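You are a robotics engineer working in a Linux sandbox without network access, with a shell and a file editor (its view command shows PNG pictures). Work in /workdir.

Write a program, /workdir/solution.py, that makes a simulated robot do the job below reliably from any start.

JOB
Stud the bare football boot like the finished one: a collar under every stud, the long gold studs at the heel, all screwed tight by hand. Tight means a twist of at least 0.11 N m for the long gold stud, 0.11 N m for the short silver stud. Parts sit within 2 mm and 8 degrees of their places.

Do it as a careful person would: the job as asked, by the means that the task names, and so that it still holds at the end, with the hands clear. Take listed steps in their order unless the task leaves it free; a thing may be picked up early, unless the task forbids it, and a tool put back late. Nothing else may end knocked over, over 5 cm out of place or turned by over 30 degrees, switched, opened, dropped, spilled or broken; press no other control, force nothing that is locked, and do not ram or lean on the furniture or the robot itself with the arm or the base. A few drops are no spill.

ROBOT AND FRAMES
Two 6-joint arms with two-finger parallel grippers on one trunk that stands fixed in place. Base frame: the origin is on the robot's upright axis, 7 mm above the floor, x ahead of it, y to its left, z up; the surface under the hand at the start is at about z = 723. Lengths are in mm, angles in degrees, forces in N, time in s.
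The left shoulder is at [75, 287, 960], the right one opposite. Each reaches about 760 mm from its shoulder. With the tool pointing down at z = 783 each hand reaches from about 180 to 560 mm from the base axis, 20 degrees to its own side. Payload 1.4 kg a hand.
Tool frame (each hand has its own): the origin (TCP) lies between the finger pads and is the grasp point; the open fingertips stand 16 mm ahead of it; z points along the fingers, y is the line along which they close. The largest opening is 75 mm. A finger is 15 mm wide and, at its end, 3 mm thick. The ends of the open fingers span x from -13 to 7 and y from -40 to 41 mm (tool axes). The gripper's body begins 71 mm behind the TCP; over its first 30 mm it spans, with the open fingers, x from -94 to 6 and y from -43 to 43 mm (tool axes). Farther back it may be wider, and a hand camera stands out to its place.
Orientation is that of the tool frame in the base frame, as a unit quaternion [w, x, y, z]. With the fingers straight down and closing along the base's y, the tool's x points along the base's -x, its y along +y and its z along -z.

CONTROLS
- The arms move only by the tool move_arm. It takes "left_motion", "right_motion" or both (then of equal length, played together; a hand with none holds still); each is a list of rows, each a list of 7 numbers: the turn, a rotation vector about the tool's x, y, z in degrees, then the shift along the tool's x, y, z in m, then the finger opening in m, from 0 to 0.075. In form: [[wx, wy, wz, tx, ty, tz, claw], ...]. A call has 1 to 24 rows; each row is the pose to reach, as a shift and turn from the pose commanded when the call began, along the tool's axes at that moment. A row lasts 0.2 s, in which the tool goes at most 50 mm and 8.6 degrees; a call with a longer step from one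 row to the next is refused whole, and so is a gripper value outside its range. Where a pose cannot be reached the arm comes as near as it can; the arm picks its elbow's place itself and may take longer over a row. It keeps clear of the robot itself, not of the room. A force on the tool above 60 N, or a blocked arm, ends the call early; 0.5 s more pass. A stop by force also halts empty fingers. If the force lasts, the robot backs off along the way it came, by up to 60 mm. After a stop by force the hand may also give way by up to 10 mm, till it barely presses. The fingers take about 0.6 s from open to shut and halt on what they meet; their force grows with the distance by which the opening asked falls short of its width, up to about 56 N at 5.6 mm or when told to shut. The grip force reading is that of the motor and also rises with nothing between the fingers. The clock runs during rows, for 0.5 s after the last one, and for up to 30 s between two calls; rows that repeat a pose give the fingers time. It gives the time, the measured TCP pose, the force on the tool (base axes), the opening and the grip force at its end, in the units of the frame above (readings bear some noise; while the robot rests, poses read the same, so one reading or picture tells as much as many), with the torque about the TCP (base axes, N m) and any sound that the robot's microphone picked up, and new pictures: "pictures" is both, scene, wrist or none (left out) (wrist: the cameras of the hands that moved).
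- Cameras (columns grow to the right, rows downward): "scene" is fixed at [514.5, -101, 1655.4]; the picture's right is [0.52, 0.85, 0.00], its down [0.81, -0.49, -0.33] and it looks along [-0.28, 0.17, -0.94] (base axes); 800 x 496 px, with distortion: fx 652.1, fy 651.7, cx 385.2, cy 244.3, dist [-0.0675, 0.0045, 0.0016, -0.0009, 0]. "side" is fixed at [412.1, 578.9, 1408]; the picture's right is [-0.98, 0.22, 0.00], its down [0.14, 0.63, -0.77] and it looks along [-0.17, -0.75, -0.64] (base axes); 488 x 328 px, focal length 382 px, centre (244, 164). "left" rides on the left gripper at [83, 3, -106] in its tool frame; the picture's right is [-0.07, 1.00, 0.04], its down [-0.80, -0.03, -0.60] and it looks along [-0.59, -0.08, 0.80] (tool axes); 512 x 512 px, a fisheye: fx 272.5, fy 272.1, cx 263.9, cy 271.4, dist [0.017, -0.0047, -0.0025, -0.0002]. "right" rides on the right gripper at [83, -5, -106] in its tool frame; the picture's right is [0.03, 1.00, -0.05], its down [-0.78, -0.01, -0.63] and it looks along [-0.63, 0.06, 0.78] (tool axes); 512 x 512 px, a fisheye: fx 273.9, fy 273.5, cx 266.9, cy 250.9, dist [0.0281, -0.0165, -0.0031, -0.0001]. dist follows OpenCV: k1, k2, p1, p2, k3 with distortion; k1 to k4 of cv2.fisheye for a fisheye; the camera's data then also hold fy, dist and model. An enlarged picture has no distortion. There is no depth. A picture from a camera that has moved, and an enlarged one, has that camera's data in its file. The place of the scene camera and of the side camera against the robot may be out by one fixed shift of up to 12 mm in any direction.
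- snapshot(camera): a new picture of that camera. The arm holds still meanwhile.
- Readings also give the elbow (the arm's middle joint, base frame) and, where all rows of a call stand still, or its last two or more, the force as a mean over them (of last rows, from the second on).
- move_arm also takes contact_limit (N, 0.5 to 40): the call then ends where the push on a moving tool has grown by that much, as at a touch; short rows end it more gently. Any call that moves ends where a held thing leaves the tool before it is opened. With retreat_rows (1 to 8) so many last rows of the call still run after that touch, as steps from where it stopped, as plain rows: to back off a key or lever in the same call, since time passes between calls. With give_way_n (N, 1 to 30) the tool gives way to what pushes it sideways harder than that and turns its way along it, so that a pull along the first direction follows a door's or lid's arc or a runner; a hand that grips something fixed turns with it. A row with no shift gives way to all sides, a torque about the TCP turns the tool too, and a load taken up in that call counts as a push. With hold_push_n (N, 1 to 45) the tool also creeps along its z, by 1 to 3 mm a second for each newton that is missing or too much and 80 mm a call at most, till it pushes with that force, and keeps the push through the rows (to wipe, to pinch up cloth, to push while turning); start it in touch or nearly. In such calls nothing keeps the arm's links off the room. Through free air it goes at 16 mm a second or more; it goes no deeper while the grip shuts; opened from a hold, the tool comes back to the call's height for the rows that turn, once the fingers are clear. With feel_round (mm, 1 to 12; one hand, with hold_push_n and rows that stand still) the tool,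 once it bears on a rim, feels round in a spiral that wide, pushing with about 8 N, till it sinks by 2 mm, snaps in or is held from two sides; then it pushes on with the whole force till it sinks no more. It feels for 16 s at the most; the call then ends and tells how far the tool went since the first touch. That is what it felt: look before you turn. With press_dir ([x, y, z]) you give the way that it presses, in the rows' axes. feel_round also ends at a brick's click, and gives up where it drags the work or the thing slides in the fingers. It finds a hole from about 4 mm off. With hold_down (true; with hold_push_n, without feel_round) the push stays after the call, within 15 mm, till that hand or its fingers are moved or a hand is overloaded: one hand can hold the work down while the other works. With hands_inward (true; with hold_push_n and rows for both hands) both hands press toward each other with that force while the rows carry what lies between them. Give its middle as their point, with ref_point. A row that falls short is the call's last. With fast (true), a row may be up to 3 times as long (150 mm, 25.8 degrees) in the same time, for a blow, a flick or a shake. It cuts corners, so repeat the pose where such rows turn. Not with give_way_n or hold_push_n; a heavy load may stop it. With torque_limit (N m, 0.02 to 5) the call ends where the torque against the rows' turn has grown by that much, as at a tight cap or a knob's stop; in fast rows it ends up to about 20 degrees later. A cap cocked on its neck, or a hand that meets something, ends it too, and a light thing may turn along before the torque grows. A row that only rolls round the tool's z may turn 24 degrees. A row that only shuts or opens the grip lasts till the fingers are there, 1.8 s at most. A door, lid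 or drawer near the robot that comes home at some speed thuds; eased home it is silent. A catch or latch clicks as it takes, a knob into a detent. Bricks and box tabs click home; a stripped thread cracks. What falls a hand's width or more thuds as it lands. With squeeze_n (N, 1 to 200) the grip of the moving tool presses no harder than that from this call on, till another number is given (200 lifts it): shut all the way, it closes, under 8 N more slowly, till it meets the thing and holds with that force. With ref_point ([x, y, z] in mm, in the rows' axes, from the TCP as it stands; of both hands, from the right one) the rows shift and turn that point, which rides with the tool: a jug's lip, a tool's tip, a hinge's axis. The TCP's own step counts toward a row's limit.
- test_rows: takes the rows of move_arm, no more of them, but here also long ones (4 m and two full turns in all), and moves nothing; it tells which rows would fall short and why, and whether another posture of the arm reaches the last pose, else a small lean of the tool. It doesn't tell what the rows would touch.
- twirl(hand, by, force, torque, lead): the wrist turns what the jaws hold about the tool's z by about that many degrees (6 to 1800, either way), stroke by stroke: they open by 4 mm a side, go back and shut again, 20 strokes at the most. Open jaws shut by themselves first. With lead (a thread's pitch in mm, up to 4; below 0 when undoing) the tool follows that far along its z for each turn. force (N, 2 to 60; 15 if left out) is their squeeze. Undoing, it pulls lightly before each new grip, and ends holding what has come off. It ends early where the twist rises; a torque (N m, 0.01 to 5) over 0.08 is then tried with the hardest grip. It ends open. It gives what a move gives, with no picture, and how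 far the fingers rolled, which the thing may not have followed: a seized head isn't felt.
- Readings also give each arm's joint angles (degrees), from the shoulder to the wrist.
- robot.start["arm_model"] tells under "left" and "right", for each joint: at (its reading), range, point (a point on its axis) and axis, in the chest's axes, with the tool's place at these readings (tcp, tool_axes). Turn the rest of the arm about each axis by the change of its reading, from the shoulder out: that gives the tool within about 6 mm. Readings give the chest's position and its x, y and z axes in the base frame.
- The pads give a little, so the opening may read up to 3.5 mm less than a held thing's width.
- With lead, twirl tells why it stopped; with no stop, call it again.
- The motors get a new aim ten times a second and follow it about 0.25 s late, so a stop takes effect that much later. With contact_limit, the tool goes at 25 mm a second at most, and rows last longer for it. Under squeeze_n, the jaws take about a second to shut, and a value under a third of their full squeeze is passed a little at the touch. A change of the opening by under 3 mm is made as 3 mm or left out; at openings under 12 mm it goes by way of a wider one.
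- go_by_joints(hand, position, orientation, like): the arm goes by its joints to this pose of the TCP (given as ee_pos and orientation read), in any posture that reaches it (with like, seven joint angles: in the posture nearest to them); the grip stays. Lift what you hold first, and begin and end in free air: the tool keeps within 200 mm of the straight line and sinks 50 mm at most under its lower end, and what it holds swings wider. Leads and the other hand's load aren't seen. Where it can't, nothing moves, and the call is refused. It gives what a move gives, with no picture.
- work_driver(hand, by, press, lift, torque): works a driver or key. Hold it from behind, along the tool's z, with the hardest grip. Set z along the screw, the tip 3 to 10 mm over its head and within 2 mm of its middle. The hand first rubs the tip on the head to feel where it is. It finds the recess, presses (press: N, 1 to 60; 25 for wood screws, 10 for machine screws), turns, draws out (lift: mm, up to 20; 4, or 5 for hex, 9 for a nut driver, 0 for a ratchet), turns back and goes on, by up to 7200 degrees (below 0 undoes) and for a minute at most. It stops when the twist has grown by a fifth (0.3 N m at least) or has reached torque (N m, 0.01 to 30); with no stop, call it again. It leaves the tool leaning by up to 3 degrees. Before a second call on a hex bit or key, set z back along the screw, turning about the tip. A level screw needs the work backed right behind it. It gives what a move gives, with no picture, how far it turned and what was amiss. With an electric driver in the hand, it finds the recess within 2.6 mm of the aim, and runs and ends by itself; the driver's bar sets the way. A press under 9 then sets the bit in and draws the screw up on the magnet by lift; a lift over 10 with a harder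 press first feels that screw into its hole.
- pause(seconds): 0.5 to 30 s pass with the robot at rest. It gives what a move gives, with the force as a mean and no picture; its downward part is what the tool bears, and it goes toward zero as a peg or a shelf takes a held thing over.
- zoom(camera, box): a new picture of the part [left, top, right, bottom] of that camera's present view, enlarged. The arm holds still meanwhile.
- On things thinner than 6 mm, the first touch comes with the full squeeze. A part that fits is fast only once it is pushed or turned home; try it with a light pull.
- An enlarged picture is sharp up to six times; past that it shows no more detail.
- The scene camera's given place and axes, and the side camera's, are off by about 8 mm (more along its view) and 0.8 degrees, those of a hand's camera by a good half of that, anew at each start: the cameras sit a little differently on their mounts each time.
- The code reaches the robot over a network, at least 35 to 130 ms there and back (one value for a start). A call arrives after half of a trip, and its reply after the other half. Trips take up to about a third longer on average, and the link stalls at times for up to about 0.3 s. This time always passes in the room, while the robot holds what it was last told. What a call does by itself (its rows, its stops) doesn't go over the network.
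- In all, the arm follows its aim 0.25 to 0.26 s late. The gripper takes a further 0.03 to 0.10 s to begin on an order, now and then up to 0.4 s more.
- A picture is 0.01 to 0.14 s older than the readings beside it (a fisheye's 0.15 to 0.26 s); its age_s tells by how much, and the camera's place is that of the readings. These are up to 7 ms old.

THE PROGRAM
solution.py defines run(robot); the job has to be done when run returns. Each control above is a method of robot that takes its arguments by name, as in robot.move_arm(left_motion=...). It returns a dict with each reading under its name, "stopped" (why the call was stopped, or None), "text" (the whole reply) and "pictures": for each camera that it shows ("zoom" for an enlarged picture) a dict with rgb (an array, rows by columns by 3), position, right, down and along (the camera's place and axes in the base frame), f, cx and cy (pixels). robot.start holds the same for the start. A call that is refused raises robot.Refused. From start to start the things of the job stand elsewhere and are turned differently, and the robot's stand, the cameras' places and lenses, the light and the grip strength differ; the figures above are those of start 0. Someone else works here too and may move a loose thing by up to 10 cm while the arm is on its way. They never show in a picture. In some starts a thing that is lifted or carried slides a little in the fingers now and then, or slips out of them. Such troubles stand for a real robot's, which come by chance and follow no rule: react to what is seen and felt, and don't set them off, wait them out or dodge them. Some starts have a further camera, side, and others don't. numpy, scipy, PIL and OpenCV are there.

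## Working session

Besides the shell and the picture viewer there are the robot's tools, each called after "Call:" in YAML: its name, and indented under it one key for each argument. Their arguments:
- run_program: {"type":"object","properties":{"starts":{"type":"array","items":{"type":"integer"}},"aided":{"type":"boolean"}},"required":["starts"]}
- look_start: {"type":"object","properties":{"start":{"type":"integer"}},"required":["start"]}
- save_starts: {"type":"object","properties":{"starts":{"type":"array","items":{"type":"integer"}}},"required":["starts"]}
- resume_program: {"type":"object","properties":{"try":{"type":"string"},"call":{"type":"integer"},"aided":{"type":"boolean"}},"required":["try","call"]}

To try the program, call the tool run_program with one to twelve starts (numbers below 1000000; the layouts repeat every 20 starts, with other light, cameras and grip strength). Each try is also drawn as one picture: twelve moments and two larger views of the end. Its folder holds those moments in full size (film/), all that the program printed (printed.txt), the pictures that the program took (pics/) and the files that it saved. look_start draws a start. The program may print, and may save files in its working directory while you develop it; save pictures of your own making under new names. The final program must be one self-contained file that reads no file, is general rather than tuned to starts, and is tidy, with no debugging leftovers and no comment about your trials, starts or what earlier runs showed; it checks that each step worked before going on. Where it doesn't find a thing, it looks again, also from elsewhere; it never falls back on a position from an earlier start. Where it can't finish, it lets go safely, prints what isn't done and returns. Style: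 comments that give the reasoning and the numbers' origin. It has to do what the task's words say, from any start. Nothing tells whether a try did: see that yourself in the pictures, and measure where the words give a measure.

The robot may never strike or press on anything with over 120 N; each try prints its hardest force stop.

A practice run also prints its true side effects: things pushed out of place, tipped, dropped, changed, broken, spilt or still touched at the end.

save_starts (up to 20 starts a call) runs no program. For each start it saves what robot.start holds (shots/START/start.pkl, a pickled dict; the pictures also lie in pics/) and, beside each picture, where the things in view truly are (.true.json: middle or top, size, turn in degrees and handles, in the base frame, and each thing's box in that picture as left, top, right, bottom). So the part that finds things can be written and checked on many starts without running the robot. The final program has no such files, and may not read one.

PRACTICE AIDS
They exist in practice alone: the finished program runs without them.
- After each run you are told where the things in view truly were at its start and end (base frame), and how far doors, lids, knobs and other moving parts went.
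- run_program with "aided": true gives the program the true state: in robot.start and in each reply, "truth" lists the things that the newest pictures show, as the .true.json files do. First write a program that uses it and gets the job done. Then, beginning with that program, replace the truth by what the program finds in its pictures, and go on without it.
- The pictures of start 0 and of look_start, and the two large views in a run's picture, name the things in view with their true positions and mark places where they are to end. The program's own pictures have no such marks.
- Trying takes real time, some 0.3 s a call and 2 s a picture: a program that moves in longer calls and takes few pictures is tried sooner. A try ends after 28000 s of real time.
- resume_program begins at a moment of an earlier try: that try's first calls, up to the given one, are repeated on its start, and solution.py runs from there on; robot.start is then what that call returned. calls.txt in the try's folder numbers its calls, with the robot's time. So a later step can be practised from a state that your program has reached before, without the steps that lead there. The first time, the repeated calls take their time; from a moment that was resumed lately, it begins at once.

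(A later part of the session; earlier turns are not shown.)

```bash
cd /workdir && ls dev dev/src runs | head -80 && wc -l dev/src/*.py && cat dev/src/00* dev/src/10_maths.py dev/src/20_shapes.py
```

```text
dev:
ba.py
base0.py
build.py
cal.py
e1.py
e2.py
e3.py
e4.py
e5.py
e6.py
e7.py
e8.py
g.py
kin.py
lib.py
mont.py
py
rec.py
replay.py
src
t1.py
t2.py
t3.py
t4.py
t5.py
t6.py
u2.py
util.py
vis0.py

dev/src:
10_maths.py
20_shapes.py
30_pictures.py
40_chain.py
45_calibration.py
50_arm.py
60_space.py
65_parts.py
70_bench.py
75_search.py

runs:
002_start0
003_start0
004_start0
005_start0
006_start0
006_start10
006_start16
006_start2
007_start0
007_start2
007_start9
008_start2
009_start2
010_start2
011_start2
012_start2
013_start12
013_start13
013_start18
013_start3
013_start4
013_start6
  103 dev/src/10_maths.py
  126 dev/src/20_shapes.py
  208 dev/src/30_pictures.py
   64 dev/src/40_chain.py
  171 dev/src/45_calibration.py
  204 dev/src/50_arm.py
  170 dev/src/60_space.py
   54 dev/src/65_parts.py
  206 dev/src/70_bench.py
   75 dev/src/75_search.py
 1381 total
import itertools

import cv2
import numpy as np
from scipy.spatial import ConvexHull
from scipy.spatial.transform import Rotation

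# ---------------------------------------------------------------------------------------------
# Poses. Lengths are mm and angles degrees; every function also takes arrays of its arguments.
# ---------------------------------------------------------------------------------------------

X, Y, Z = np.eye(3)


def norm(vectors):
    return np.linalg.norm(vectors, axis=-1)


def unit(vectors):
    return vectors / (norm(vectors)[..., None] + 1e-12)


def turn(vector):
    """The rotation matrix of a rotation vector."""
    vector = np.array(vector, float)
    return Rotation.from_rotvec(np.radians(vector).reshape(-1, 3)).as_matrix().reshape(vector.shape + (3,))


def about(axis, angle):
    return turn(np.multiply.outer(angle, axis))


def turn_of(matrix):
    """The rotation vector of a rotation matrix."""
    flat = np.array(matrix).reshape(-1, 3, 3)
    return np.degrees(Rotation.from_matrix(flat).as_rotvec()).reshape(matrix.shape[:-1])


def pose(rotation=np.eye(3), position=(0, 0, 0)):
    rotation, position = np.asarray(rotation), np.asarray(position)
    result = np.zeros(np.broadcast_shapes(rotation.shape[:-2], position.shape[:-1]) + (4, 4))
    result[..., :3, :3], result[..., :3, 3], result[..., 3, 3] = rotation, position, 1
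    return result


def shift(vector):
    return pose(position=vector)


def place_of(frame):
    return frame[..., :3, 3]


def axes_of(frame):
    return frame[..., :3, :3]


def inverse(frame):
    return np.linalg.inv(frame)


def carry(frame, points):
    """Points given in the frame, in the axes that the frame itself is given in."""
    points = np.asarray(points, float)
    origin = place_of(frame) if points.ndim == 1 else place_of(frame)[..., None, :]
    return points @ axes_of(frame).swapaxes(-1, -2) + origin


def nudge(frame, step):
    """The frame shifted by step[:3] and turned about its own origin by step[3:]."""
    step = np.asarray(step, float)
    return pose(turn(step[..., 3:]) @ axes_of(frame), place_of(frame) + step[..., :3])


def step_between(frame, goal):
    """The step with which nudge takes the frame to the goal."""
    rotation = turn_of(axes_of(goal) @ axes_of(frame).swapaxes(-1, -2))
    return np.concatenate([place_of(goal) - place_of(frame), rotation], axis=-1)


def refine(misfit, prior, spread, start=None, rounds=4):
    """Robust least squares with a Gaussian prior: gives the best values and their covariance.

    misfit maps rows of values to rows of errors in standard deviations. Errors far beyond the
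    usual ones count less and less, so that a wrong match does not drag the answer along.
    """
    values = np.array(prior if start is None else start, float)
    stiffness = np.linalg.inv(spread)
    probes = np.vstack([np.zeros(len(values)), 1e-4 * np.eye(len(values))])
    for _ in range(rounds):
        errors = misfit(values + probes)
        slope, error = (errors[1:] - errors[0]).T / 1e-4, errors[0]
        step = np.zeros(len(values))
        for _ in range(4):
            left = error + slope @ step
            weight = 1 / (1 + (left / max(2.0, 2 * np.median(np.abs(left)))) ** 2)
            normal = stiffness + slope.T @ (slope * weight[:, None])
            step = -np.linalg.solve(normal, stiffness @ (values - prior) + slope.T @ (weight * error))
        values += step
    spread = np.linalg.inv(normal)
    return values, (spread + spread.T) / 2


# ---------------------------------------------------------------------------------------------
# The work as a model. The board's frame has its origin in the middle of the board's top, X away
# from the robot and Y to its left. All things share one size factor, which is measured anew
# each time; lengths in this frame are those of a board 620 mm long. The figures come from
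# photogrammetry with the hand cameras.
# ---------------------------------------------------------------------------------------------


class Solid:
    """A convex body: its faces hide things, and its edges are what a picture shows of it."""

    def __init__(self, corners):
        hull = ConvexHull(corners)
        face, corner = np.nonzero(hull.neighbors > np.arange(len(hull.neighbors))[:, None])
        sides = hull.equations[np.c_[face, hull.neighbors[face, corner]]]
        flatness = (sides[:, 0, :3] * sides[:, 1, :3]).sum(1)
        real = flatness < 0.99999
        self.ends = hull.points[hull.simplices[face[:, None], (corner[:, None] + [1, 2]) % 3]][real]
        self.sides, self.sharp = sides[real], flatness[real] < 0.87
        self.planes = np.unique(hull.equations.round(5), axis=0)

    def edges(self, eye, spacing, creases):
        """Evenly spread points on the edges that the eye sees, and the way outward across them."""
        facing = self.sides @ np.r_[eye, 1] > 0
        seen = (facing[:, 0] != facing[:, 1]) | (facing.all(1) & self.sharp & creases)
        start, along = self.ends[seen, 0], self.ends[seen, 1] - self.ends[seen, 0]
        across = np.cross(along, unit(start - eye))
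        across[(across * self.sides[seen, :, :3].sum(1)).sum(1) < 0] *= -1
        marks = np.r_[0, np.cumsum(norm(across))]
        spots = np.arange(spacing / 2, marks[-1], spacing)
        edge = np.searchsorted(marks, spots) - 1
        share = (spots - marks[edge]) / norm(across[edge])
        return start[edge] + share[:, None] * along[edge], unit(across[edge])

    def hides(self, eye, points, grown):
        """Which points' lines of sight pass through the body, once it has grown by so much."""
        near = points @ self.planes[:, :3].T + self.planes[:, 3] - grown
        rise = self.planes @ np.r_[eye, 1] - grown - near + 1e-12
        enter = np.where(rise < 0, -near / rise, 0).max(1)
        leave = np.where(rise > 0, -near / rise, 1).min(1)
        return np.maximum(enter, 0) < leave


def lathe(profile, sides=32):
    """A turned body about z from (radius, height) pairs; with six sides, a corner lies along x."""
    spokes = about(Z, np.arange(sides) * 360 / sides) @ X
    return Solid(np.vstack([radius * spokes + height * Z for radius, height in profile]))


def block(xs, ys, zs):
    return Solid(np.array(list(itertools.product(xs, ys, zs)), float))


class Shape:
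    """Solids that make one thing. Its tone weighs red, green and blue so that it stands out
    bright; bare metal mirrors its surroundings and has none, but shows its creases."""

    def __init__(self, name, solids, tone=None, spacing=1.5):
        self.name, self.solids, self.tone, self.spacing = name, solids, tone, spacing
        self.corners = np.unique(np.vstack([solid.ends.reshape(-1, 3) for solid in solids]), axis=0)
        self.bottom, self.top = self.corners[:, 2].min(), self.corners[:, 2].max()
        self.middle = (self.corners.min(0) + self.corners.max(0)) / 2
        self.radius = norm(self.corners - self.middle).max()


ORANGE, BRASS, DARK = np.float32([[1, -1.2, 0], [0.75, 0, -1], [-0.4, -0.4, -0.2]])
HEX_FLATS, HEX_CORNERS, HEX_LENGTH, THREAD_LENGTH = 12.1, 14.0, 7.8, 9.0


def stud_shape(name, height):
    """A stud stands along z; its origin lies in the face of the hexagon that meets the collar."""
    return Shape(name, [lathe([(HEX_CORNERS / 2, 0), (HEX_CORNERS / 2, HEX_LENGTH)], 6),
                        lathe([(5.5, 7), (5.98, HEX_LENGTH - 0.1), (5.05, height - 1.2), (4.5, height - 0.35), (3.7, height)]),
                        lathe([(2.35, -THREAD_LENGTH), (2.35, 1)])])


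def finger_shapes(side):
    """A whole finger, and the outline of its tip with the rubber pad, about the pad's corner."""
    def solid(rows):
        return Solid(np.array([(x, side * y, z) for xs, ys, z in rows for x in xs for y in ys], float))

    whole = solid([((0, -13.5), (0, 3.2), 0.5), ((11, -59), (0, 12), -55)])
    pad = solid([((0, -13.5), (0.1, 2), 0), ((1.5, -30.5), (0, 2), -20)])
    back = solid([((0, -13.5), (1.5, 2.5), 0.9), ((0, -13.5), (1.05, 3.0), 0), ((2.5, -13.5), (1.05, 5.4), -20)])
    return Shape("finger", [whole]), Shape("fingertip", [pad, back], DARK, 0.3)


GOLD, SILVER = stud_shape("long gold stud", 17.6), stud_shape("short silver stud", 12.6)
COLLAR = Shape("collar", [lathe([(9.2, 0), (9.2, 4.0), (8.0, 8.85)])], ORANGE)
BUSH = Shape("bush", [lathe([(4.7, 0), (4.7, 3.5), (4.0, 4.1)])], BRASS, 0.8)
RACK_HOLE = Shape("hole", [lathe([(2.8, -0.01), (2.8, 0)])], DARK, 0.7)
FINGERS = {side: finger_shapes(side) for side in (1, -1)}

TABLE_Z = -8.7
SOCKETS = np.array([[72.9 + side * half, y, 149.1] for side in (1, -1)
                    for half, y in ((20.85, -52.0), (29.1, -173.8), (26.2, -221.95))])
FINISHED_SOCKETS = SOCKETS + 305.0 * Y
PEGS = np.array([[x, 14.3 + 53.2 * k, 6.0] for x in (-104.55, -51.35) for k in range(3)])
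RACK_HOLES = np.array([[-82.5, -58.3 - 44.5 * k, 12.0] for k in range(6)])


class Thing:
    """A shape at a pose in the board's frame."""

    def __init__(self, shape, frame):
        self.shape, self.frame = shape, frame

    @property
    def middle(self):
        return carry(self.frame, self.shape.middle)

    @property
    def axis(self):
        return self.frame[:3, 2]

    @property
    def waist(self):
        """The middle of what the fingers hold: of a stud's hexagon, or of a collar."""
        return carry(self.frame, 4.0 * Z)

    @property
    def corners(self):
        """Its outermost points. A stud bears on things 30 degrees round from the flats that show."""
        return carry(self.frame @ pose(about(Z, 30)), self.shape.corners)

cat: 'dev/src/00*': No such file or directory
```

```bash
cd /workdir && cat dev/src/30_pictures.py dev/src/40_chain.py
```

```text
# ---------------------------------------------------------------------------------------------
# Pictures: finding the model's edges in them
# ---------------------------------------------------------------------------------------------


class Picture:
    """A picture with its lens. Whoever takes it sets its frame (the camera in the board's frame)
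    and its screens (things that may hide others)."""

    def __init__(self, data):
        self.rgb = cv2.GaussianBlur(np.float32(data["rgb"]), (0, 0), 0.7)
        self.size = np.array(self.rgb.shape[1::-1])
        self.focal = np.array([data["f"], data.get("fy", data["f"])])
        self.centre = np.array([data["cx"], data["cy"]]) - 0.5  # the data count from a pixel's corner
        self.model, self.dist = data.get("model"), np.array(data.get("dist", np.zeros(5)), float)
        axes = np.array([data["right"], data["down"], data["along"]]).T
        self.reported = pose(turn(turn_of(axes)), data["position"])
        self.frame, self.screens = self.reported, []

    def pixels(self, points, frame=None):
        """Where points show, by OpenCV's lens models."""
        local = carry(inverse(self.frame if frame is None else frame), points)
        flat, depth, k = local[..., :2], local[..., 2:], self.dist
        if self.model == "fisheye":
            angle = np.arctan2(norm(flat)[..., None], depth)
            flat = unit(flat) * angle * np.polyval([k[3], k[2], k[1], k[0], 1], angle ** 2)
        else:
            flat = flat / np.maximum(depth, 1)
            square = (flat ** 2).sum(-1, keepdims=True)
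            radial = np.polyval([k[4], k[1], k[0], 1], square)
            flat = flat * (radial + 2 * (flat @ k[[3, 2]])[..., None]) + square * k[[3, 2]]
        return flat * self.focal + self.centre

    def rays(self, pixels):
        """The directions in which pixels look."""
        matrix = np.diag([*self.focal, 1])
        matrix[:2, 2] = self.centre
        undistort = cv2.fisheye.undistortPoints if self.model == "fisheye" else cv2.undistortPoints
        flat = undistort(np.array(pixels, float).reshape(-1, 1, 2), matrix, self.dist)[:, 0]
        return unit(np.c_[flat, np.ones(len(flat))]) @ axes_of(self.frame).T

    def grain(self, point):
        """Pixels to the millimetre at a point."""
        return self.focal[0] / norm(point - place_of(self.frame))

    def holds(self, points):
        pixels = self.pixels(points)
        return ((pixels > 4) & (pixels < self.size - 5)).all(1)

    def shows(self, points):
        shown, eye = self.holds(points), place_of(self.frame)
        rays = unit(points - eye)
        for screen in self.screens:
            way = screen.middle - eye
            if way @ way - (rays @ way).max() ** 2 < screen.shape.radius ** 2:
                back = inverse(screen.frame)
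                for solid in screen.shape.solids:
                    shown &= ~solid.hides(carry(back, eye), carry(back, points), 0.5)
        return shown

    def colours(self, pixels):
        flat = np.float32(pixels).reshape(-1, pixels.shape[-2], 2)
        found = cv2.remap(self.rgb, flat, None, cv2.INTER_LINEAR, borderMode=cv2.BORDER_REPLICATE)
        return found.reshape(pixels.shape[:-1] + (3,))

    def outline(self, thing, density=1):
        """The thing's visible edges: points in its own frame, their pixels and the normals there."""
        shape, eye = thing.shape, carry(inverse(thing.frame), place_of(self.frame))
        edges = [solid.edges(eye, shape.spacing / density, shape.tone is None) for solid in shape.solids]
        points, across = map(np.vstack, zip(*edges))
        keep = self.shows(carry(thing.frame, points))
        for solid in shape.solids:
            keep &= ~solid.hides(eye, points, -0.05)
        points, across = points[keep], across[keep]
        pixels = self.pixels(carry(thing.frame, points))
        along = self.pixels(carry(thing.frame, points + 0.01 * np.cross(across, unit(points - eye)))) - pixels
        return points, pixels, unit(np.c_[-along[:, 1], along[:, 0]])

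    def edge_offsets(self, pixels, normals, reach, tone):
        """How far along each normal the best edge lies, to a fraction of a pixel; NaN for none."""
        steps = np.arange(-reach - 2, reach + 2.01, 0.25)
        profile = self.colours(pixels[:, None] + normals[:, None] * steps[:, None])
        fall, steps = profile[:, :-8] - profile[:, 8:], steps[4:-4]
        fall = norm(fall) if tone is None else fall @ tone
        peak = (fall / (1 + (steps / reach) ** 2)).argmax(1)
        height = fall[np.arange(len(peak)), peak]
        weight = np.maximum(fall - 0.6 * height[:, None], 1e-9) * (np.abs(steps - steps[peak, None]) < 2.5)
        found = (height > 4) & (np.abs(steps[peak]) < reach + 0.5)  # grain makes steps of 3 grey levels
        return np.where(found, weight @ steps / weight.sum(1), np.nan)

    def best_match(self, things, radius):
        """Slides the outlines of the things (one thing, in several poses) over the picture by up
        to radius mm. Gives the share of the best outline that lies on edges, its thing and its shift."""
        outlines = [(thing, *self.outline(thing)[1:]) for thing in things]
        outlines = [outline for outline in outlines if len(outline[1]) >= 10]
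        if not outlines:
            return 0.0, things[0], np.zeros(2)
        pixels, tone = np.vstack([outline[1] for outline in outlines]), things[0].shape.tone
        zoom = min(2.0, 48 / np.ptp(pixels, axis=0).max())  # coarse enough to forgive a pose 5 degrees out
        span = int(radius * self.grain(things[0].middle) * zoom) + 1
        corner = np.floor(pixels.min(0) - (span + 3) / zoom)
        size = (pixels.max(0) + (span + 3) / zoom - corner).astype(int) + 2
        patch = cv2.warpAffine(self.rgb, np.c_[np.eye(2), -corner], tuple(size), borderMode=cv2.BORDER_REPLICATE)
        patch = cv2.GaussianBlur(cv2.resize(patch, None, fx=zoom, fy=zoom, interpolation=cv2.INTER_AREA), (0, 0), 0.6)
        down, right = np.gradient(patch if tone is None else (patch @ tone)[..., None], axis=(0, 1))
        strength = np.hypot(norm(down), norm(right))
        scale = cv2.dilate(strength, np.ones((3, 3))) + 2
        maps = []
        for cos, sin, _ in about(Z, np.arange(16) * 22.5) @ X:
            fall = -cos * right - sin * down
            agreement = (norm(fall) if tone is None else fall[..., 0]) - norm(cos * down - sin * right)
            maps.append(np.maximum(agreement, 0) / scale)
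        windows = np.lib.stride_tricks.sliding_window_view(np.float32(maps), (2 * span + 1,) * 2, axis=(1, 2))
        best = (0.0, things[0], np.zeros(2))
        for thing, pixels, normals in outlines:
            columns, rows = np.rint((pixels - corner + 0.5) * zoom - 0.5 - span).astype(int).T
            ways = np.rint(np.degrees(np.arctan2(normals[:, 1], normals[:, 0])) / 22.5).astype(int) % 16
            scores = windows[ways, rows, columns].mean(0)
            if scores.max() > best[0]:
                row, column = np.unravel_index(scores.argmax(), scores.shape)
                best = (float(scores.max()), thing, (np.array([column, row]) - span) / zoom)
        return best

    def evidence(self, thing):
        """For how many mm of the thing's outline the picture has an edge of the same direction,
        beyond the third that chance gives in a busy place."""
        _, pixels, normals = self.outline(thing, 3)
        if not len(pixels):
            return 0.0
        step = max(1.0, 0.25 * self.grain(thing.middle))
        across, along = step * normals, step * normals @ [[0, 1], [-1, 0]]

        def change(at, way):
            return norm(self.colours(at + way) - self.colours(at - way))

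        beside = (change(pixels + 2.5 * across, across) + change(pixels - 2.5 * across, across)) / 2
        found = change(pixels, across) > 2.5 + np.maximum(2 * change(pixels, along), beside)
        return (found - 0.3).sum() * thing.shape.spacing / 3

    def sight(self, thing, radius):
        """The pixel of a thing's middle, from its whole outline; None if it is not seen within radius mm."""
        _, pixels, normals = self.outline(thing)
        if len(pixels) < 15 or np.ptp(pixels, axis=0).min() < 2.5:
            return None
        moved = self.best_match([thing], radius)[2]
        reach = max(1.5, np.ptp(pixels, axis=0).max() / 30)
        offsets = self.edge_offsets(pixels + moved, normals, reach, thing.shape.tone)
        found = np.isfinite(offsets)
        if found.mean() < 0.6:
            return None
        slopes = np.c_[normals, np.ones(len(normals))][found] * 6 / reach  # a shift, and a swelling by blur
        offsets = offsets[found] * 6 / reach
        fit, spread = refine(lambda rows: rows @ slopes.T - offsets, np.zeros(3),
                             np.diag([4, 4, 0.1]) * reach ** 2, rounds=2)
        if (np.abs(slopes @ fit - offsets) < 2.5).sum() < 0.6 * len(pixels) or np.trace(spread) > (reach / 6) ** 2:
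            return None
        return self.pixels(thing.middle) + moved + fit[:2]

    def slid(self, thing, moved, plane):
        """The thing shifted within a plane (given by its normal) so that its image moves so far."""
        eye, ray = place_of(self.frame), self.rays(self.pixels(thing.middle) + moved)[0]
        goal = eye + ray * ((thing.middle - eye) @ plane) / (ray @ plane)
        return Thing(thing.shape, shift(goal - thing.middle) @ thing.frame)

    def orange_spots(self):
        """The middles of the orange patches. Gold and wood have under 1.5 times as much red as green."""
        red, green, blue = np.moveaxis(self.rgb, 2, 0)
        mask = (red + 5 > 1.5 * (green + 5)) & (red > 1.9 * blue) & (red > 45)
        mask = cv2.morphologyEx(np.uint8(mask), cv2.MORPH_CLOSE, np.ones((3, 3)))
        _, _, stats, middles = cv2.connectedComponentsWithStats(mask)
        return middles[1:][stats[1:, cv2.CC_STAT_AREA] > 12]

    def corner_spots(self, grain):
        """The pixels round which edges run in all directions, the strongest first: not the straight
        edges of board and rack, but any small thing."""
        down, right = np.gradient(cv2.GaussianBlur(np.sqrt(self.rgb), (0, 0), 0.5 * grain) * grain, axis=(0, 1))
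        xx, xy, yy = (cv2.GaussianBlur((a * b).sum(2), (0, 0), 4.5 * grain)
                      for a, b in ((right, right), (right, down), (down, down)))
        weakest = (xx + yy) / 2 - np.hypot((xx - yy) / 2, xy)
        peaks = weakest == cv2.dilate(weakest, np.ones((2 * int(7 * grain) + 1,) * 2))
        rows, columns = np.nonzero(peaks & (weakest > 0.05))  # silver on the grey board gives 0.1 and more
        return np.c_[columns, rows][np.argsort(-weakest[rows, columns])]

    def fit(self, thing, doubt, axes=np.eye(3)):
        """The thing with its outline pulled onto the picture's edges. The doubt holds the standard
        deviations of its pose, as a shift along and a turn about the axes."""
        values, pivot = np.zeros(6), pose(axes, thing.waist)

        def frames(rows):
            return pivot @ nudge(pose(), rows) @ inverse(pivot) @ thing.frame

        for reach in np.array([0.8, 0.45, 0.25, 0.2]) * self.grain(thing.middle):
            points, pixels, normals = self.outline(Thing(thing.shape, frames(values)), 3)
            if len(points) < 15:
                break
            offsets = self.edge_offsets(pixels, normals, max(1.2, reach), thing.shape.tone)
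            found = np.isfinite(offsets)
            if found.sum() < 15:
                break

            def misfit(rows):
                across = ((self.pixels(carry(frames(rows), points)) - pixels) * normals).sum(-1)
                return (across - offsets)[:, found] / max(0.4, reach / 3)

            values = refine(misfit, np.zeros(6), np.diag(np.square(doubt, dtype=float)), values, rounds=2)[0]
        return Thing(thing.shape, frames(values))


# ---------------------------------------------------------------------------------------------
# The arms' kinematics
# ---------------------------------------------------------------------------------------------

JOINTS = [0, 1, 3, 4, 5, 6]  # the third of the seven readings belongs to no joint


class Chain:
    """An arm as its model and its readings describe it, in the base frame."""

    def __init__(self, model, chest):
        self.zero = np.array(model["at"])[JOINTS]
        self.low, self.high = np.array(model["range"])[JOINTS].T
        self.points = np.array(model["point"])[JOINTS] + chest
        self.axes = unit(np.array(model["axis"])[JOINTS])
        self.tool = pose(turn(turn_of(np.array(model["tool_axes"]).T)), np.array(model["tcp"]) + chest)
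        # Each joint as a 4 x 4 twist, for which Rodrigues' formula holds as for a plain turn.
        self.twists = np.zeros((6, 4, 4))
        self.twists[:, :3, :3] = np.cross(np.eye(3), self.axes[:, None])
        self.twists[:, :3, 3] = np.cross(self.points, self.axes)

    def links(self, angles):
        """The tool's pose, and a point on each joint's axis and that axis' direction."""
        turned = np.radians(angles - self.zero)[..., None, None]
        moves = np.eye(4) + np.sin(turned) * self.twists + (1 - np.cos(turned)) * (self.twists @ self.twists)
        for joint in range(1, 6):
            moves[..., joint, :, :] = moves[..., joint - 1, :, :] @ moves[..., joint, :, :]
        points = (axes_of(moves) @ self.points[..., None])[..., 0] + place_of(moves)
        return moves[..., 5, :, :] @ self.tool, points, (axes_of(moves) @ self.axes[..., None])[..., 0]

    def forward(self, angles):
        return self.links(angles)[0]

    def slopes(self, angles, point=(0, 0, 0)):
        """The tool's pose, and the step of a point of the tool for a degree of each joint (columns)."""
        tool, points, axes = self.links(angles)
        levers = np.radians(np.cross(axes, carry(tool, point)[..., None, :] - points))
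        return tool, np.concatenate([levers, axes], axis=-1).swapaxes(-1, -2)

    def solve(self, goals):
        """The joint angles for tool poses, whatever the joints' ranges; NaN where there are none."""
        way = place_of(goals) - self.points[0]
        angles = np.zeros(goals.shape[:-2] + (6,)) + [0, 45, 75, 30, 90, 0]  # elbow up, wrist straight
        angles[..., 0] = np.degrees(np.arctan2(way[..., 1], way[..., 0])) * self.axes[0, 2]
        weight = np.array([1, 1, 1, 4, 4, 4])  # a degree at the wrist moves the fingers by 4 mm
        for _ in range(18):
            tool, slopes = self.slopes(angles)
            error, slopes = step_between(tool, goals) * weight, slopes * weight[:, None]
            normal = slopes.swapaxes(-1, -2) @ slopes + 1e-3 * np.eye(6)
            step = np.linalg.solve(normal, slopes.swapaxes(-1, -2) @ error[..., None])[..., 0]
            step /= np.maximum(1, np.abs(step).max(-1, keepdims=True) / 25)
            angles = np.clip(angles + step, self.low - 5, self.high + 5)
        return np.where(norm(error)[..., None] < 0.02, angles, np.nan)

    def load(self, angles):
        """The torque of the arm's weight on each joint in N m. Rough masses do: it is only scaled."""
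        tool, points, axes = self.links(angles)
        ends = np.concatenate([points, carry(tool, [-40, 0, -50])[..., None, :]], axis=-2)
        middles = (ends[..., :-1, :] + ends[..., 1:, :]) / 2
        borne = np.triu(np.ones((6, 6))) * [0, 1.5, 1.0, 0.5, 0.4, 0.75] * 9.81e-3
        levers = borne @ middles - borne.sum(1)[:, None] * points
        return (np.cross(levers, -Z) * axes).sum(-1)
```

```bash
cd /workdir && cat dev/src/45_calibration.py dev/src/50_arm.py
```

```text
# ---------------------------------------------------------------------------------------------
# Calibration: where the board, the cameras and the fingers truly are
# ---------------------------------------------------------------------------------------------

HANDS = ("left", "right")
PAD_CORNER = np.array([5.5, 0, 15])  # the fingertips' corner on the camera's side: the grip frame's origin


class Calibration:
    """A Kalman filter over all that lies between the motors' readings and the pictures.

    Every sighting of a known mark improves it. What it cannot foresee (the gears' play) is kept
    as a slack of each joint that is forgotten as that joint moves on.
    """

    SLACK = np.array([0.09, 0.05, 0.06, 0.09, 0.12, 0.14])  # the scatter left in a fit of many views

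    def __init__(self, start):
        chest = np.round(start["chest position"])  # the trunk is fixed; the fraction is noise
        self.chains = {hand: Chain(start["arm_model"][hand], chest) for hand in HANDS}
        self.mounts = {name: Picture(start["pictures"][name]).reported for name in (*HANDS, "scene")}
        # Means and standard deviations; those of the cameras and joints follow the robot's description.
        priors = {"board": ([460, 0, 738, 0, 0, 0], [100, 100, 10, 0.4, 0.4, 20]), "scale": ([1], [0.03]),
                  "scene": ([0] * 6, [10, 10, 12, 0.8, 0.8, 0.8])}
        for hand in HANDS:
            self.mounts[hand] = inverse(self.chains[hand].tool) @ self.mounts[hand]
            priors[hand] = ([0] * 6, [4, 4, 4, 0.5, 0.5, 0.5])
            priors[hand, "foot"] = ([0] * 6, [1, 1, 1, 0.4, 0.4, 0.1])
            priors[hand, "zero"] = ([0] * 6, [2] * 6)
            priors[hand, "sag"] = ([0, 0.035, 0.04, 0.3, 0.15, 0], [0.01, 0.03, 0.05, 0.15, 0.15, 0.15])
            priors[hand, "slack"] = ([0] * 6, self.SLACK)
        ends = np.cumsum([len(mean) for mean, _ in priors.values()])
        self.index = {key: np.arange(end - len(priors[key][0]), end) for key, end in zip(priors, ends)}
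        self.values, doubts = (np.concatenate(column).astype(float) for column in zip(*priors.values()))
        self.spread = np.diag(doubts ** 2)
        self.prior = self.lessons = None
        self.begin_survey()

    def get(self, key, values=None):
        return (self.values if values is None else values)[..., self.index[key]]

    @property
    def scale(self):
        return self.get("scale")[0]

    def on_board(self, frame, values=None):
        """A pose of the base frame, in the board's frame."""
        local = inverse(nudge(pose(), self.get("board", values))) @ frame
        return pose(axes_of(local), place_of(local) / self.get("scale", values))

    def on_base(self, frame):
        return nudge(pose(), self.get("board")) @ pose(axes_of(frame), place_of(frame) * self.scale)

    def bend(self, hand, angles, values=None):
        """How far each joint truly stands beyond its reading."""
        return (self.get((hand, "zero"), values) + self.get((hand, "slack"), values)
                + self.get((hand, "sag"), values) * self.chains[hand].load(angles))

    def foot(self, hand, values=None):
        """How the whole arm is out of place, about its shoulder."""
        shoulder = self.chains[hand].points[0]
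        return nudge(shift(shoulder), self.get((hand, "foot"), values)) @ shift(-shoulder)

    def on_tool(self, hand, angles, frame, values=None):
        """Where a frame that rides on the tool is at these joint angles."""
        tool = self.chains[hand].forward(angles + self.bend(hand, angles, values))
        return self.on_board(self.foot(hand, values) @ tool @ frame, values)

    def grip(self, hand, angles, values=None):
        return self.on_tool(hand, angles, shift(PAD_CORNER), values)

    def solve(self, hand, grips):
        """The joint readings that give these grip frames."""
        angles = self.chains[hand].solve(inverse(self.foot(hand)) @ self.on_base(grips) @ shift(-PAD_CORNER))
        return angles - self.bend(hand, angles - self.bend(hand, angles))

    def camera(self, name, angles=None, values=None):
        mount = self.mounts[name] @ nudge(pose(), self.get(name, values))
        return self.on_tool(name, angles, mount, values) if name in HANDS else self.on_board(mount, values)

    def doubt(self, name, angles, point):
        """The standard deviation of a point's place, as seen from that camera."""
        probes = self.values + np.linalg.cholesky(self.spread).T * 1e-3
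        seen = carry(inverse(self.camera(name, angles, probes)), point)
        return np.linalg.norm(seen - carry(inverse(self.camera(name, angles)), point)) * 1e3

    def moved(self, hand, travel):
        index, kept = self.index[hand, "slack"], np.exp(-np.abs(travel) / 2 - 0.02)
        self.values[index] *= kept
        self.spread[index] *= kept[:, None]
        self.spread[:, index] *= kept
        self.spread[index, index] += self.SLACK ** 2 * (1 - kept ** 2)

    def loosen_board(self, distance):
        """Allows for the board having slid that far on the table."""
        index = self.index["board"][[0, 1, 5]]
        self.spread[index, index] += np.square([distance, distance, distance / 5])

    def begin_survey(self):
        if self.lessons is None:
            self.prior, self.lessons = (self.values.copy(), self.spread.copy()), []

    def end_survey(self, hand):
        """Takes the scale and that camera's mount as known. The many close views that follow share
        their small errors, and would only wear these down."""
        index = np.r_[self.index["scale"], self.index[hand]]
        self.spread -= 0.9999 * self.spread[:, index] @ np.linalg.solve(self.spread[index][:, index], self.spread[index])
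        self.lessons = None

    def learn(self, misfit):
        self.values, self.spread = refine(misfit, self.values, self.spread)
        if self.lessons is None:
            return
        # The first pictures are weighed at poor guesses, so all are weighed anew at the best one.
        self.lessons.append(misfit)
        best, (self.values, self.spread) = self.values, map(np.copy, self.prior)
        for lesson in self.lessons:
            for hand in HANDS:
                self.moved(hand, np.full(6, 90.0))
            self.values, self.spread = refine(lesson, self.values, self.spread, best, rounds=1)

    def learn_marks(self, name, angles, picture, points, pixels, errors):
        """Takes in that these points of the board show at these pixels, give or take the errors."""
        def misfit(rows):
            off = picture.pixels(points, self.camera(name, angles, rows)) - pixels
            return (off / errors[:, None]).reshape(len(rows), -1)

        self.learn(misfit)
        picture.frame = self.camera(name, angles)

    def learn_fingers(self, hand, picture, points, pixels):
        """Takes in that these points of the grip frame show at these pixels of the hand's own camera."""
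        def misfit(rows):
            eyes = shift(-PAD_CORNER) @ self.mounts[hand] @ nudge(pose(), self.get(hand, rows))
            return (picture.pixels(points, eyes) - pixels).reshape(len(rows), -1) / 0.4

        self.learn(misfit)

    def find_board(self, name, angles, picture, collars):
        """Finds the board wherever it lies, by the pattern of its orange collars (their middles)."""
        spots = picture.orange_spots()
        if len(spots) < 7:
            return False
        picture.frame = self.camera(name, angles)
        eye, rays, best = place_of(picture.frame), picture.rays(spots), (6.0, None)
        # Each guess turns the board and slides it till one collar lies on the ray of one spot.
        for yaw, collar in itertools.product(range(-48, 49, 3), collars):
            hits = eye + rays * ((collar[2] - eye[2]) / np.minimum(rays[:, 2:], -0.05))
            guesses = pose(about(Z, yaw), (hits - about(Z, yaw) @ collar) * [1, 1, 0])
            sights = unit(carry(guesses, collars) - eye)
            guess = ((sights @ rays.T).max(2) > np.cos(0.05)).sum(1).argmax()
            sight = sights[guess]
            for tolerance in (0.05, 0.03, 0.02):  # radians; the camera may be turned by some degrees
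                nearest = (sight @ rays.T).argmax(1)
                gaps = norm(sight - rays[nearest])
                paired = (gaps < tolerance) & ((sight @ rays.T).argmax(0)[nearest] == np.arange(len(sight)))
                if paired.sum() < 5:
                    break
                sight = Rotation.align_vectors(rays[nearest[paired]], sight[paired])[0].apply(sight)
            score = (1 - gaps[paired] / 0.04).sum()
            if score > best[0]:
                best = (score, guesses[guess], paired, nearest[paired])
        if best[1] is None:
            return False
        _, guess, paired, nearest = best
        self.values[self.index["board"]] = step_between(pose(), self.on_base(guess))
        self.loosen_board(30)
        self.learn_marks(name, angles, picture, collars[paired], spots[nearest], 2 * picture.grain(collars[paired]))
        return True


# ---------------------------------------------------------------------------------------------
# Moving a soft arm exactly
# ---------------------------------------------------------------------------------------------


class Setback(Exception):
    """A step did not work out; the job looks again and tries anew."""


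class Arm:
    """Drives one arm joint by joint, through the poses that move_arm takes.

    A joint sticks till its aim is some way ahead, so every aim leads by that joint's friction.
    When it breaks free it jumps by about half a degree, which is millimetres at the fingers;
    smaller steps are made by kicks that last one row. Both figures are tuned as the arm works.
    """

    PLAY = np.array([0.08, 0.01, 0.0, 0.01, 0.03, 0.02])  # how far a link trails its motor
    STIFFNESS = np.radians([80, 80, 80, 10, 10, 10])  # N m a degree
    KICK_GAIN = np.array([0.45, 0.55, 0.55, 0.4, 0.35, 0.5])  # degrees moved for a degree more of kick
    MARGIN = 4  # degrees kept from the ends of a joint's range, for the lead and the kicks

    def __init__(self, robot, hand, calibration):
        self.robot, self.hand, self.calibration = robot, hand, calibration
        self.chain = calibration.chains[hand]
        # One row for each way that a joint can go.
        self.friction = np.array([[0.48, 1.25, 1.05, 1.1, 0.85, 0.7]] * 2)
        self.kick = np.array([[0.9, 1.9, 1.7, 1.45, 1.1, 1.0], [0.9, 1.5, 1.3, 1.35, 1.1, 1.0]])
        self.sides = np.ones(6)  # the way that each joint went last
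        self.angles = self.chain.zero.copy()
        self.read(robot.start)
        self.aim, self.opening = self.measured, min(self.width, 75)

    def read(self, reply):
        """Joint angles come rounded to 0.1 degrees; the tool's pose sharpens them."""
        w, *vector = reply[self.hand + "_orientation"]
        self.measured = pose(Rotation.from_quat([*vector, w]).as_matrix(), reply[self.hand + "_ee_pos"])
        motors = np.array(reply[self.hand + "_joint angles"])[JOINTS]
        tool, slopes = self.chain.slopes(motors)
        weighted = slopes.T / np.square([0.12, 0.12, 0.12, 0.07, 0.07, 0.07])
        motors += np.linalg.solve(weighted @ slopes + np.eye(6) / 0.03 ** 2,
                                  weighted @ step_between(tool, self.measured))
        angles = motors - self.PLAY * self.sides
        self.calibration.moved(self.hand, angles - self.angles)
        self.angles, self.width, self.reply = angles, reply[self.hand + "_grip_width"], reply

    @property
    def grip(self):
        return self.calibration.grip(self.hand, self.angles)

    @property
    def gap(self):
        """The opening in the board's millimetres."""
        return self.width / self.calibration.scale

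    def fingers(self, detail=0):
        return [Thing(shapes[detail], self.grip @ shift(side * self.gap / 2 * Y)) for side, shapes in FINGERS.items()]

    def solve(self, grips, spare=0):
        """Joint angles for grip frames, with so many degrees to spare; NaN where there are none."""
        angles = self.calibration.solve(self.hand, grips)
        # Near a straight elbow or a folded wrist, small steps of the tool take large ones of the joints.
        low = self.chain.low + self.MARGIN + [0, 0, 24, 0, 12, 0] + spare
        high = self.chain.high - self.MARGIN - [0, 0, 20, 0, 12, 0] - spare
        return np.where(((angles > low) & (angles < high)).all(-1, keepdims=True), angles, np.nan)

    def slopes(self, point=(0, 0, 0), angles=None):
        """The step, in the board's axes, of a point of the grip frame for a degree of each joint."""
        angles = self.angles if angles is None else angles
        slopes = self.chain.slopes(angles + self.calibration.bend(self.hand, angles), PAD_CORNER + point)[1]
        back = axes_of(self.calibration.on_board(pose()))
        return np.concatenate([back @ slopes[..., :3, :] / self.calibration.scale, back @ slopes[..., 3:, :]], -2)

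    def by_side(self, table, sides):
        return np.where(sides > 0, table[1], table[0])

    def resting(self, angles):
        """An aim that moves nothing but keeps each motor against its link, so that it reads true."""
        middle, half = (self.friction[1] - self.friction[0]) / 2, self.friction.mean(0)
        return angles + middle + self.sides * (self.PLAY + 0.25 * half)

    def leaning(self, wrench, angles=None):
        """How far the aims must lie beyond the joints for the grip to exert a force and a torque."""
        torques = (np.asarray(wrench) * np.repeat([np.degrees(1e-3), 1], 3)) @ self.slopes(angles=angles)
        return torques / self.STIFFNESS

    def take_pose(self, tool):
        """Goes to a pose of the base frame. Rows count from the last aim, and this makes it known."""
        x, y, z, w = Rotation.from_matrix(axes_of(tool)).as_quat().tolist()
        reply = self.robot.go_by_joints(hand=self.hand, position=place_of(tool).tolist(), orientation=[w, x, y, z])
        self.read(reply)
        self.aim = self.measured if reply["stopped"] else tool

    def send(self, aims, **options):
        """Plays joint aims, one a row. A step beyond a row's 50 mm or 8.6 degrees is divided."""
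        tools = [self.aim]
        for tool in self.chain.forward(np.array(aims)):
            step = step_between(tools[-1], tool)
            parts = int(max(norm(step[:3]) / 48, norm(step[3:]) / 8.3)) + 1
            tools.extend(nudge(tools[-1], np.outer(np.arange(1, parts + 1) / parts, step)))
        for first in range(1, len(tools), 24):
            steps = inverse(self.aim) @ np.array(tools[first:first + 24])
            rows = np.c_[turn_of(axes_of(steps)), place_of(steps) / 1000, np.full(len(steps), self.opening / 1000)]
            reply = self.robot.move_arm(**{self.hand + "_motion": rows.tolist()}, **options)
            self.read(reply)
            if reply["stopped"]:
                self.aim = self.measured
                raise Setback(f"the {self.hand} arm was {reply['stopped']}")
            if "out of reach" in reply["text"]:
                self.aim = self.measured
                self.take_pose(self.measured)
                raise Setback(f"the {self.hand} arm fell short of its aim")
            self.aim = self.aim @ steps[-1]

    def set_fingers(self, gap, squeeze=200):
        self.opening = float(np.clip(gap * self.calibration.scale, 0, 75))
        for _ in range(3):
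            before = self.width
            self.send([self.resting(self.angles)] * 4, squeeze_n=squeeze)
            if abs(self.width - self.opening) < 1 or abs(self.width - before) < 0.3:
                break

    def follow(self, path, pace=1.0, wrench=None):
        """Goes through a list of joint angles, easing in and out; at pace 1, with 150 mm a second."""
        corners = np.vstack([self.angles, path])
        fine = np.vstack([corners[:1], *(np.linspace(a, b, 9)[1:] for a, b in zip(corners, corners[1:]))])
        tools = self.chain.forward(fine)
        steps = step_between(tools[:-1], tools[1:])
        rows = np.max([norm(steps[:, :3]) / 30, norm(steps[:, 3:]) / 6, np.abs(np.diff(fine, axis=0)).max(1) / 8], 0)
        clock = np.r_[0, np.cumsum(rows / pace + 1e-9)]
        calls = np.linspace(0, clock[-1], int(clock[-1] / 17) + 2)  # with the easing, 17 rows fill a call
        for begin, end in zip(calls, calls[1:]):
            speeds = np.convolve(np.ones(int(end - begin) + 1), np.ones(3))
            times = begin + (end - begin) * np.r_[0, np.cumsum(speeds)] / speeds.sum()
            angles = np.column_stack([np.interp(times, clock, joint) for joint in fine.T])
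            aims = []
            for row in range(1, len(angles)):
                trend = angles[min(row + 1, len(angles) - 1)] - angles[max(row - 2, 0)]
                self.sides = np.where(np.abs(trend) > 0.04, np.sign(trend), self.sides)
                lead = self.sides * (self.PLAY + self.by_side(self.friction, self.sides))
                aims.append(np.where(np.abs(trend) > 0.04, angles[row] + lead, self.resting(angles[row])))
            aims = np.array(aims + [aims[-1], self.resting(angles[-1])])
            if wrench is not None:
                aims += self.leaning(wrench, np.vstack([angles[1:], angles[-1], angles[-1]]))
            self.send(aims)
            if wrench is None:
                short = np.clip((angles[-1] - self.angles) * self.sides, -0.5, 0.5) * (np.abs(trend) > 0.3)
                self.friction[np.int32(self.sides > 0), range(6)] += 0.2 * short
                self.friction = np.clip(self.friction, 0.2, 2.2)

    def jog(self, step):
        """Moves the joints by a small step; those with none stay stuck where they are."""
        size = np.abs(step)
        if size.max() > 0.9:
            self.follow([self.angles + step], 0.3)
            return
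        before, self.sides = self.angles, np.where(size > 0, np.sign(step), self.sides)
        rest = self.resting(before + step / 2)
        kick = before + self.sides * (self.PLAY + self.by_side(self.kick, self.sides) + size / self.KICK_GAIN)
        self.send([np.where(size > 0, kick, rest), rest])
        short = np.clip(size - (self.angles - before) * self.sides, -0.3, 0.3)
        stuck = short > 0.75 * size
        self.kick[np.int32(self.sides > 0), range(6)] += (0.4 * short / self.KICK_GAIN + 0.06 * stuck) * (size > 0)
        self.kick = np.clip(self.kick, 0.4, 2.8)

    def best_step(self, error, slopes):
        """The joint step that best removes an error. Each joint that moves adds its own scatter
        (about 0.07 degrees and a quarter of its step), so as few move as will do."""
        best = (np.inf, None)
        noise = (slopes ** 2).sum(0)
        for moving in itertools.product((1, 0), repeat=6):
            used = slopes * moving
            step = np.linalg.solve(used.T @ used + np.diag(0.003 * noise + 1e-6), used.T @ error)
            scatter = np.square([0.12, 0.08, 0.07, 0.07, 0.08, 0.08]) + np.minimum(step ** 2 / 16, 0.04)
            cost = np.square(used @ step - error).sum() + (noise * scatter) @ moving
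            if any(moving) and cost < best[0]:
                best = (cost, step)
        return best[1]

    def miss(self, goal, tolerance, axes, rider):
        """How many tolerances a frame that rides on the grip is from its goal, and the joints' effect on that."""
        weight = np.kron(np.eye(2), axes.T) / np.array(tolerance)[:, None]
        return weight @ step_between(self.grip @ rider, goal), weight @ self.slopes(place_of(rider))

    def settle(self, goal, tolerance, axes=np.eye(3), rider=np.eye(4), tries=14):
        """Jogs till the rider is within the tolerances (along and about the axes) of its goal.
        Gives how many tolerances it is off."""
        for _ in range(tries):
            error, slopes = self.miss(goal, tolerance, axes, rider)
            if np.abs(error).max() <= 1:
                break
            self.jog(self.best_step(error, slopes))
        return np.abs(self.miss(goal, tolerance, axes, rider)[0]).max()

    def glide(self, goal, pace=0.3):
        """Takes the grip frame straight to a goal."""
        step = step_between(self.grip, goal)
        parts = int(max(norm(step[:3]) / 10, norm(step[3:]) / 5)) + 1
        path = self.solve(nudge(self.grip, np.outer(np.arange(1, parts + 1) / parts, step)), spare=-2)
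        if np.isnan(path).any():
            raise Setback(f"the {self.hand} arm cannot reach that far")
        self.follow(path, pace)
```

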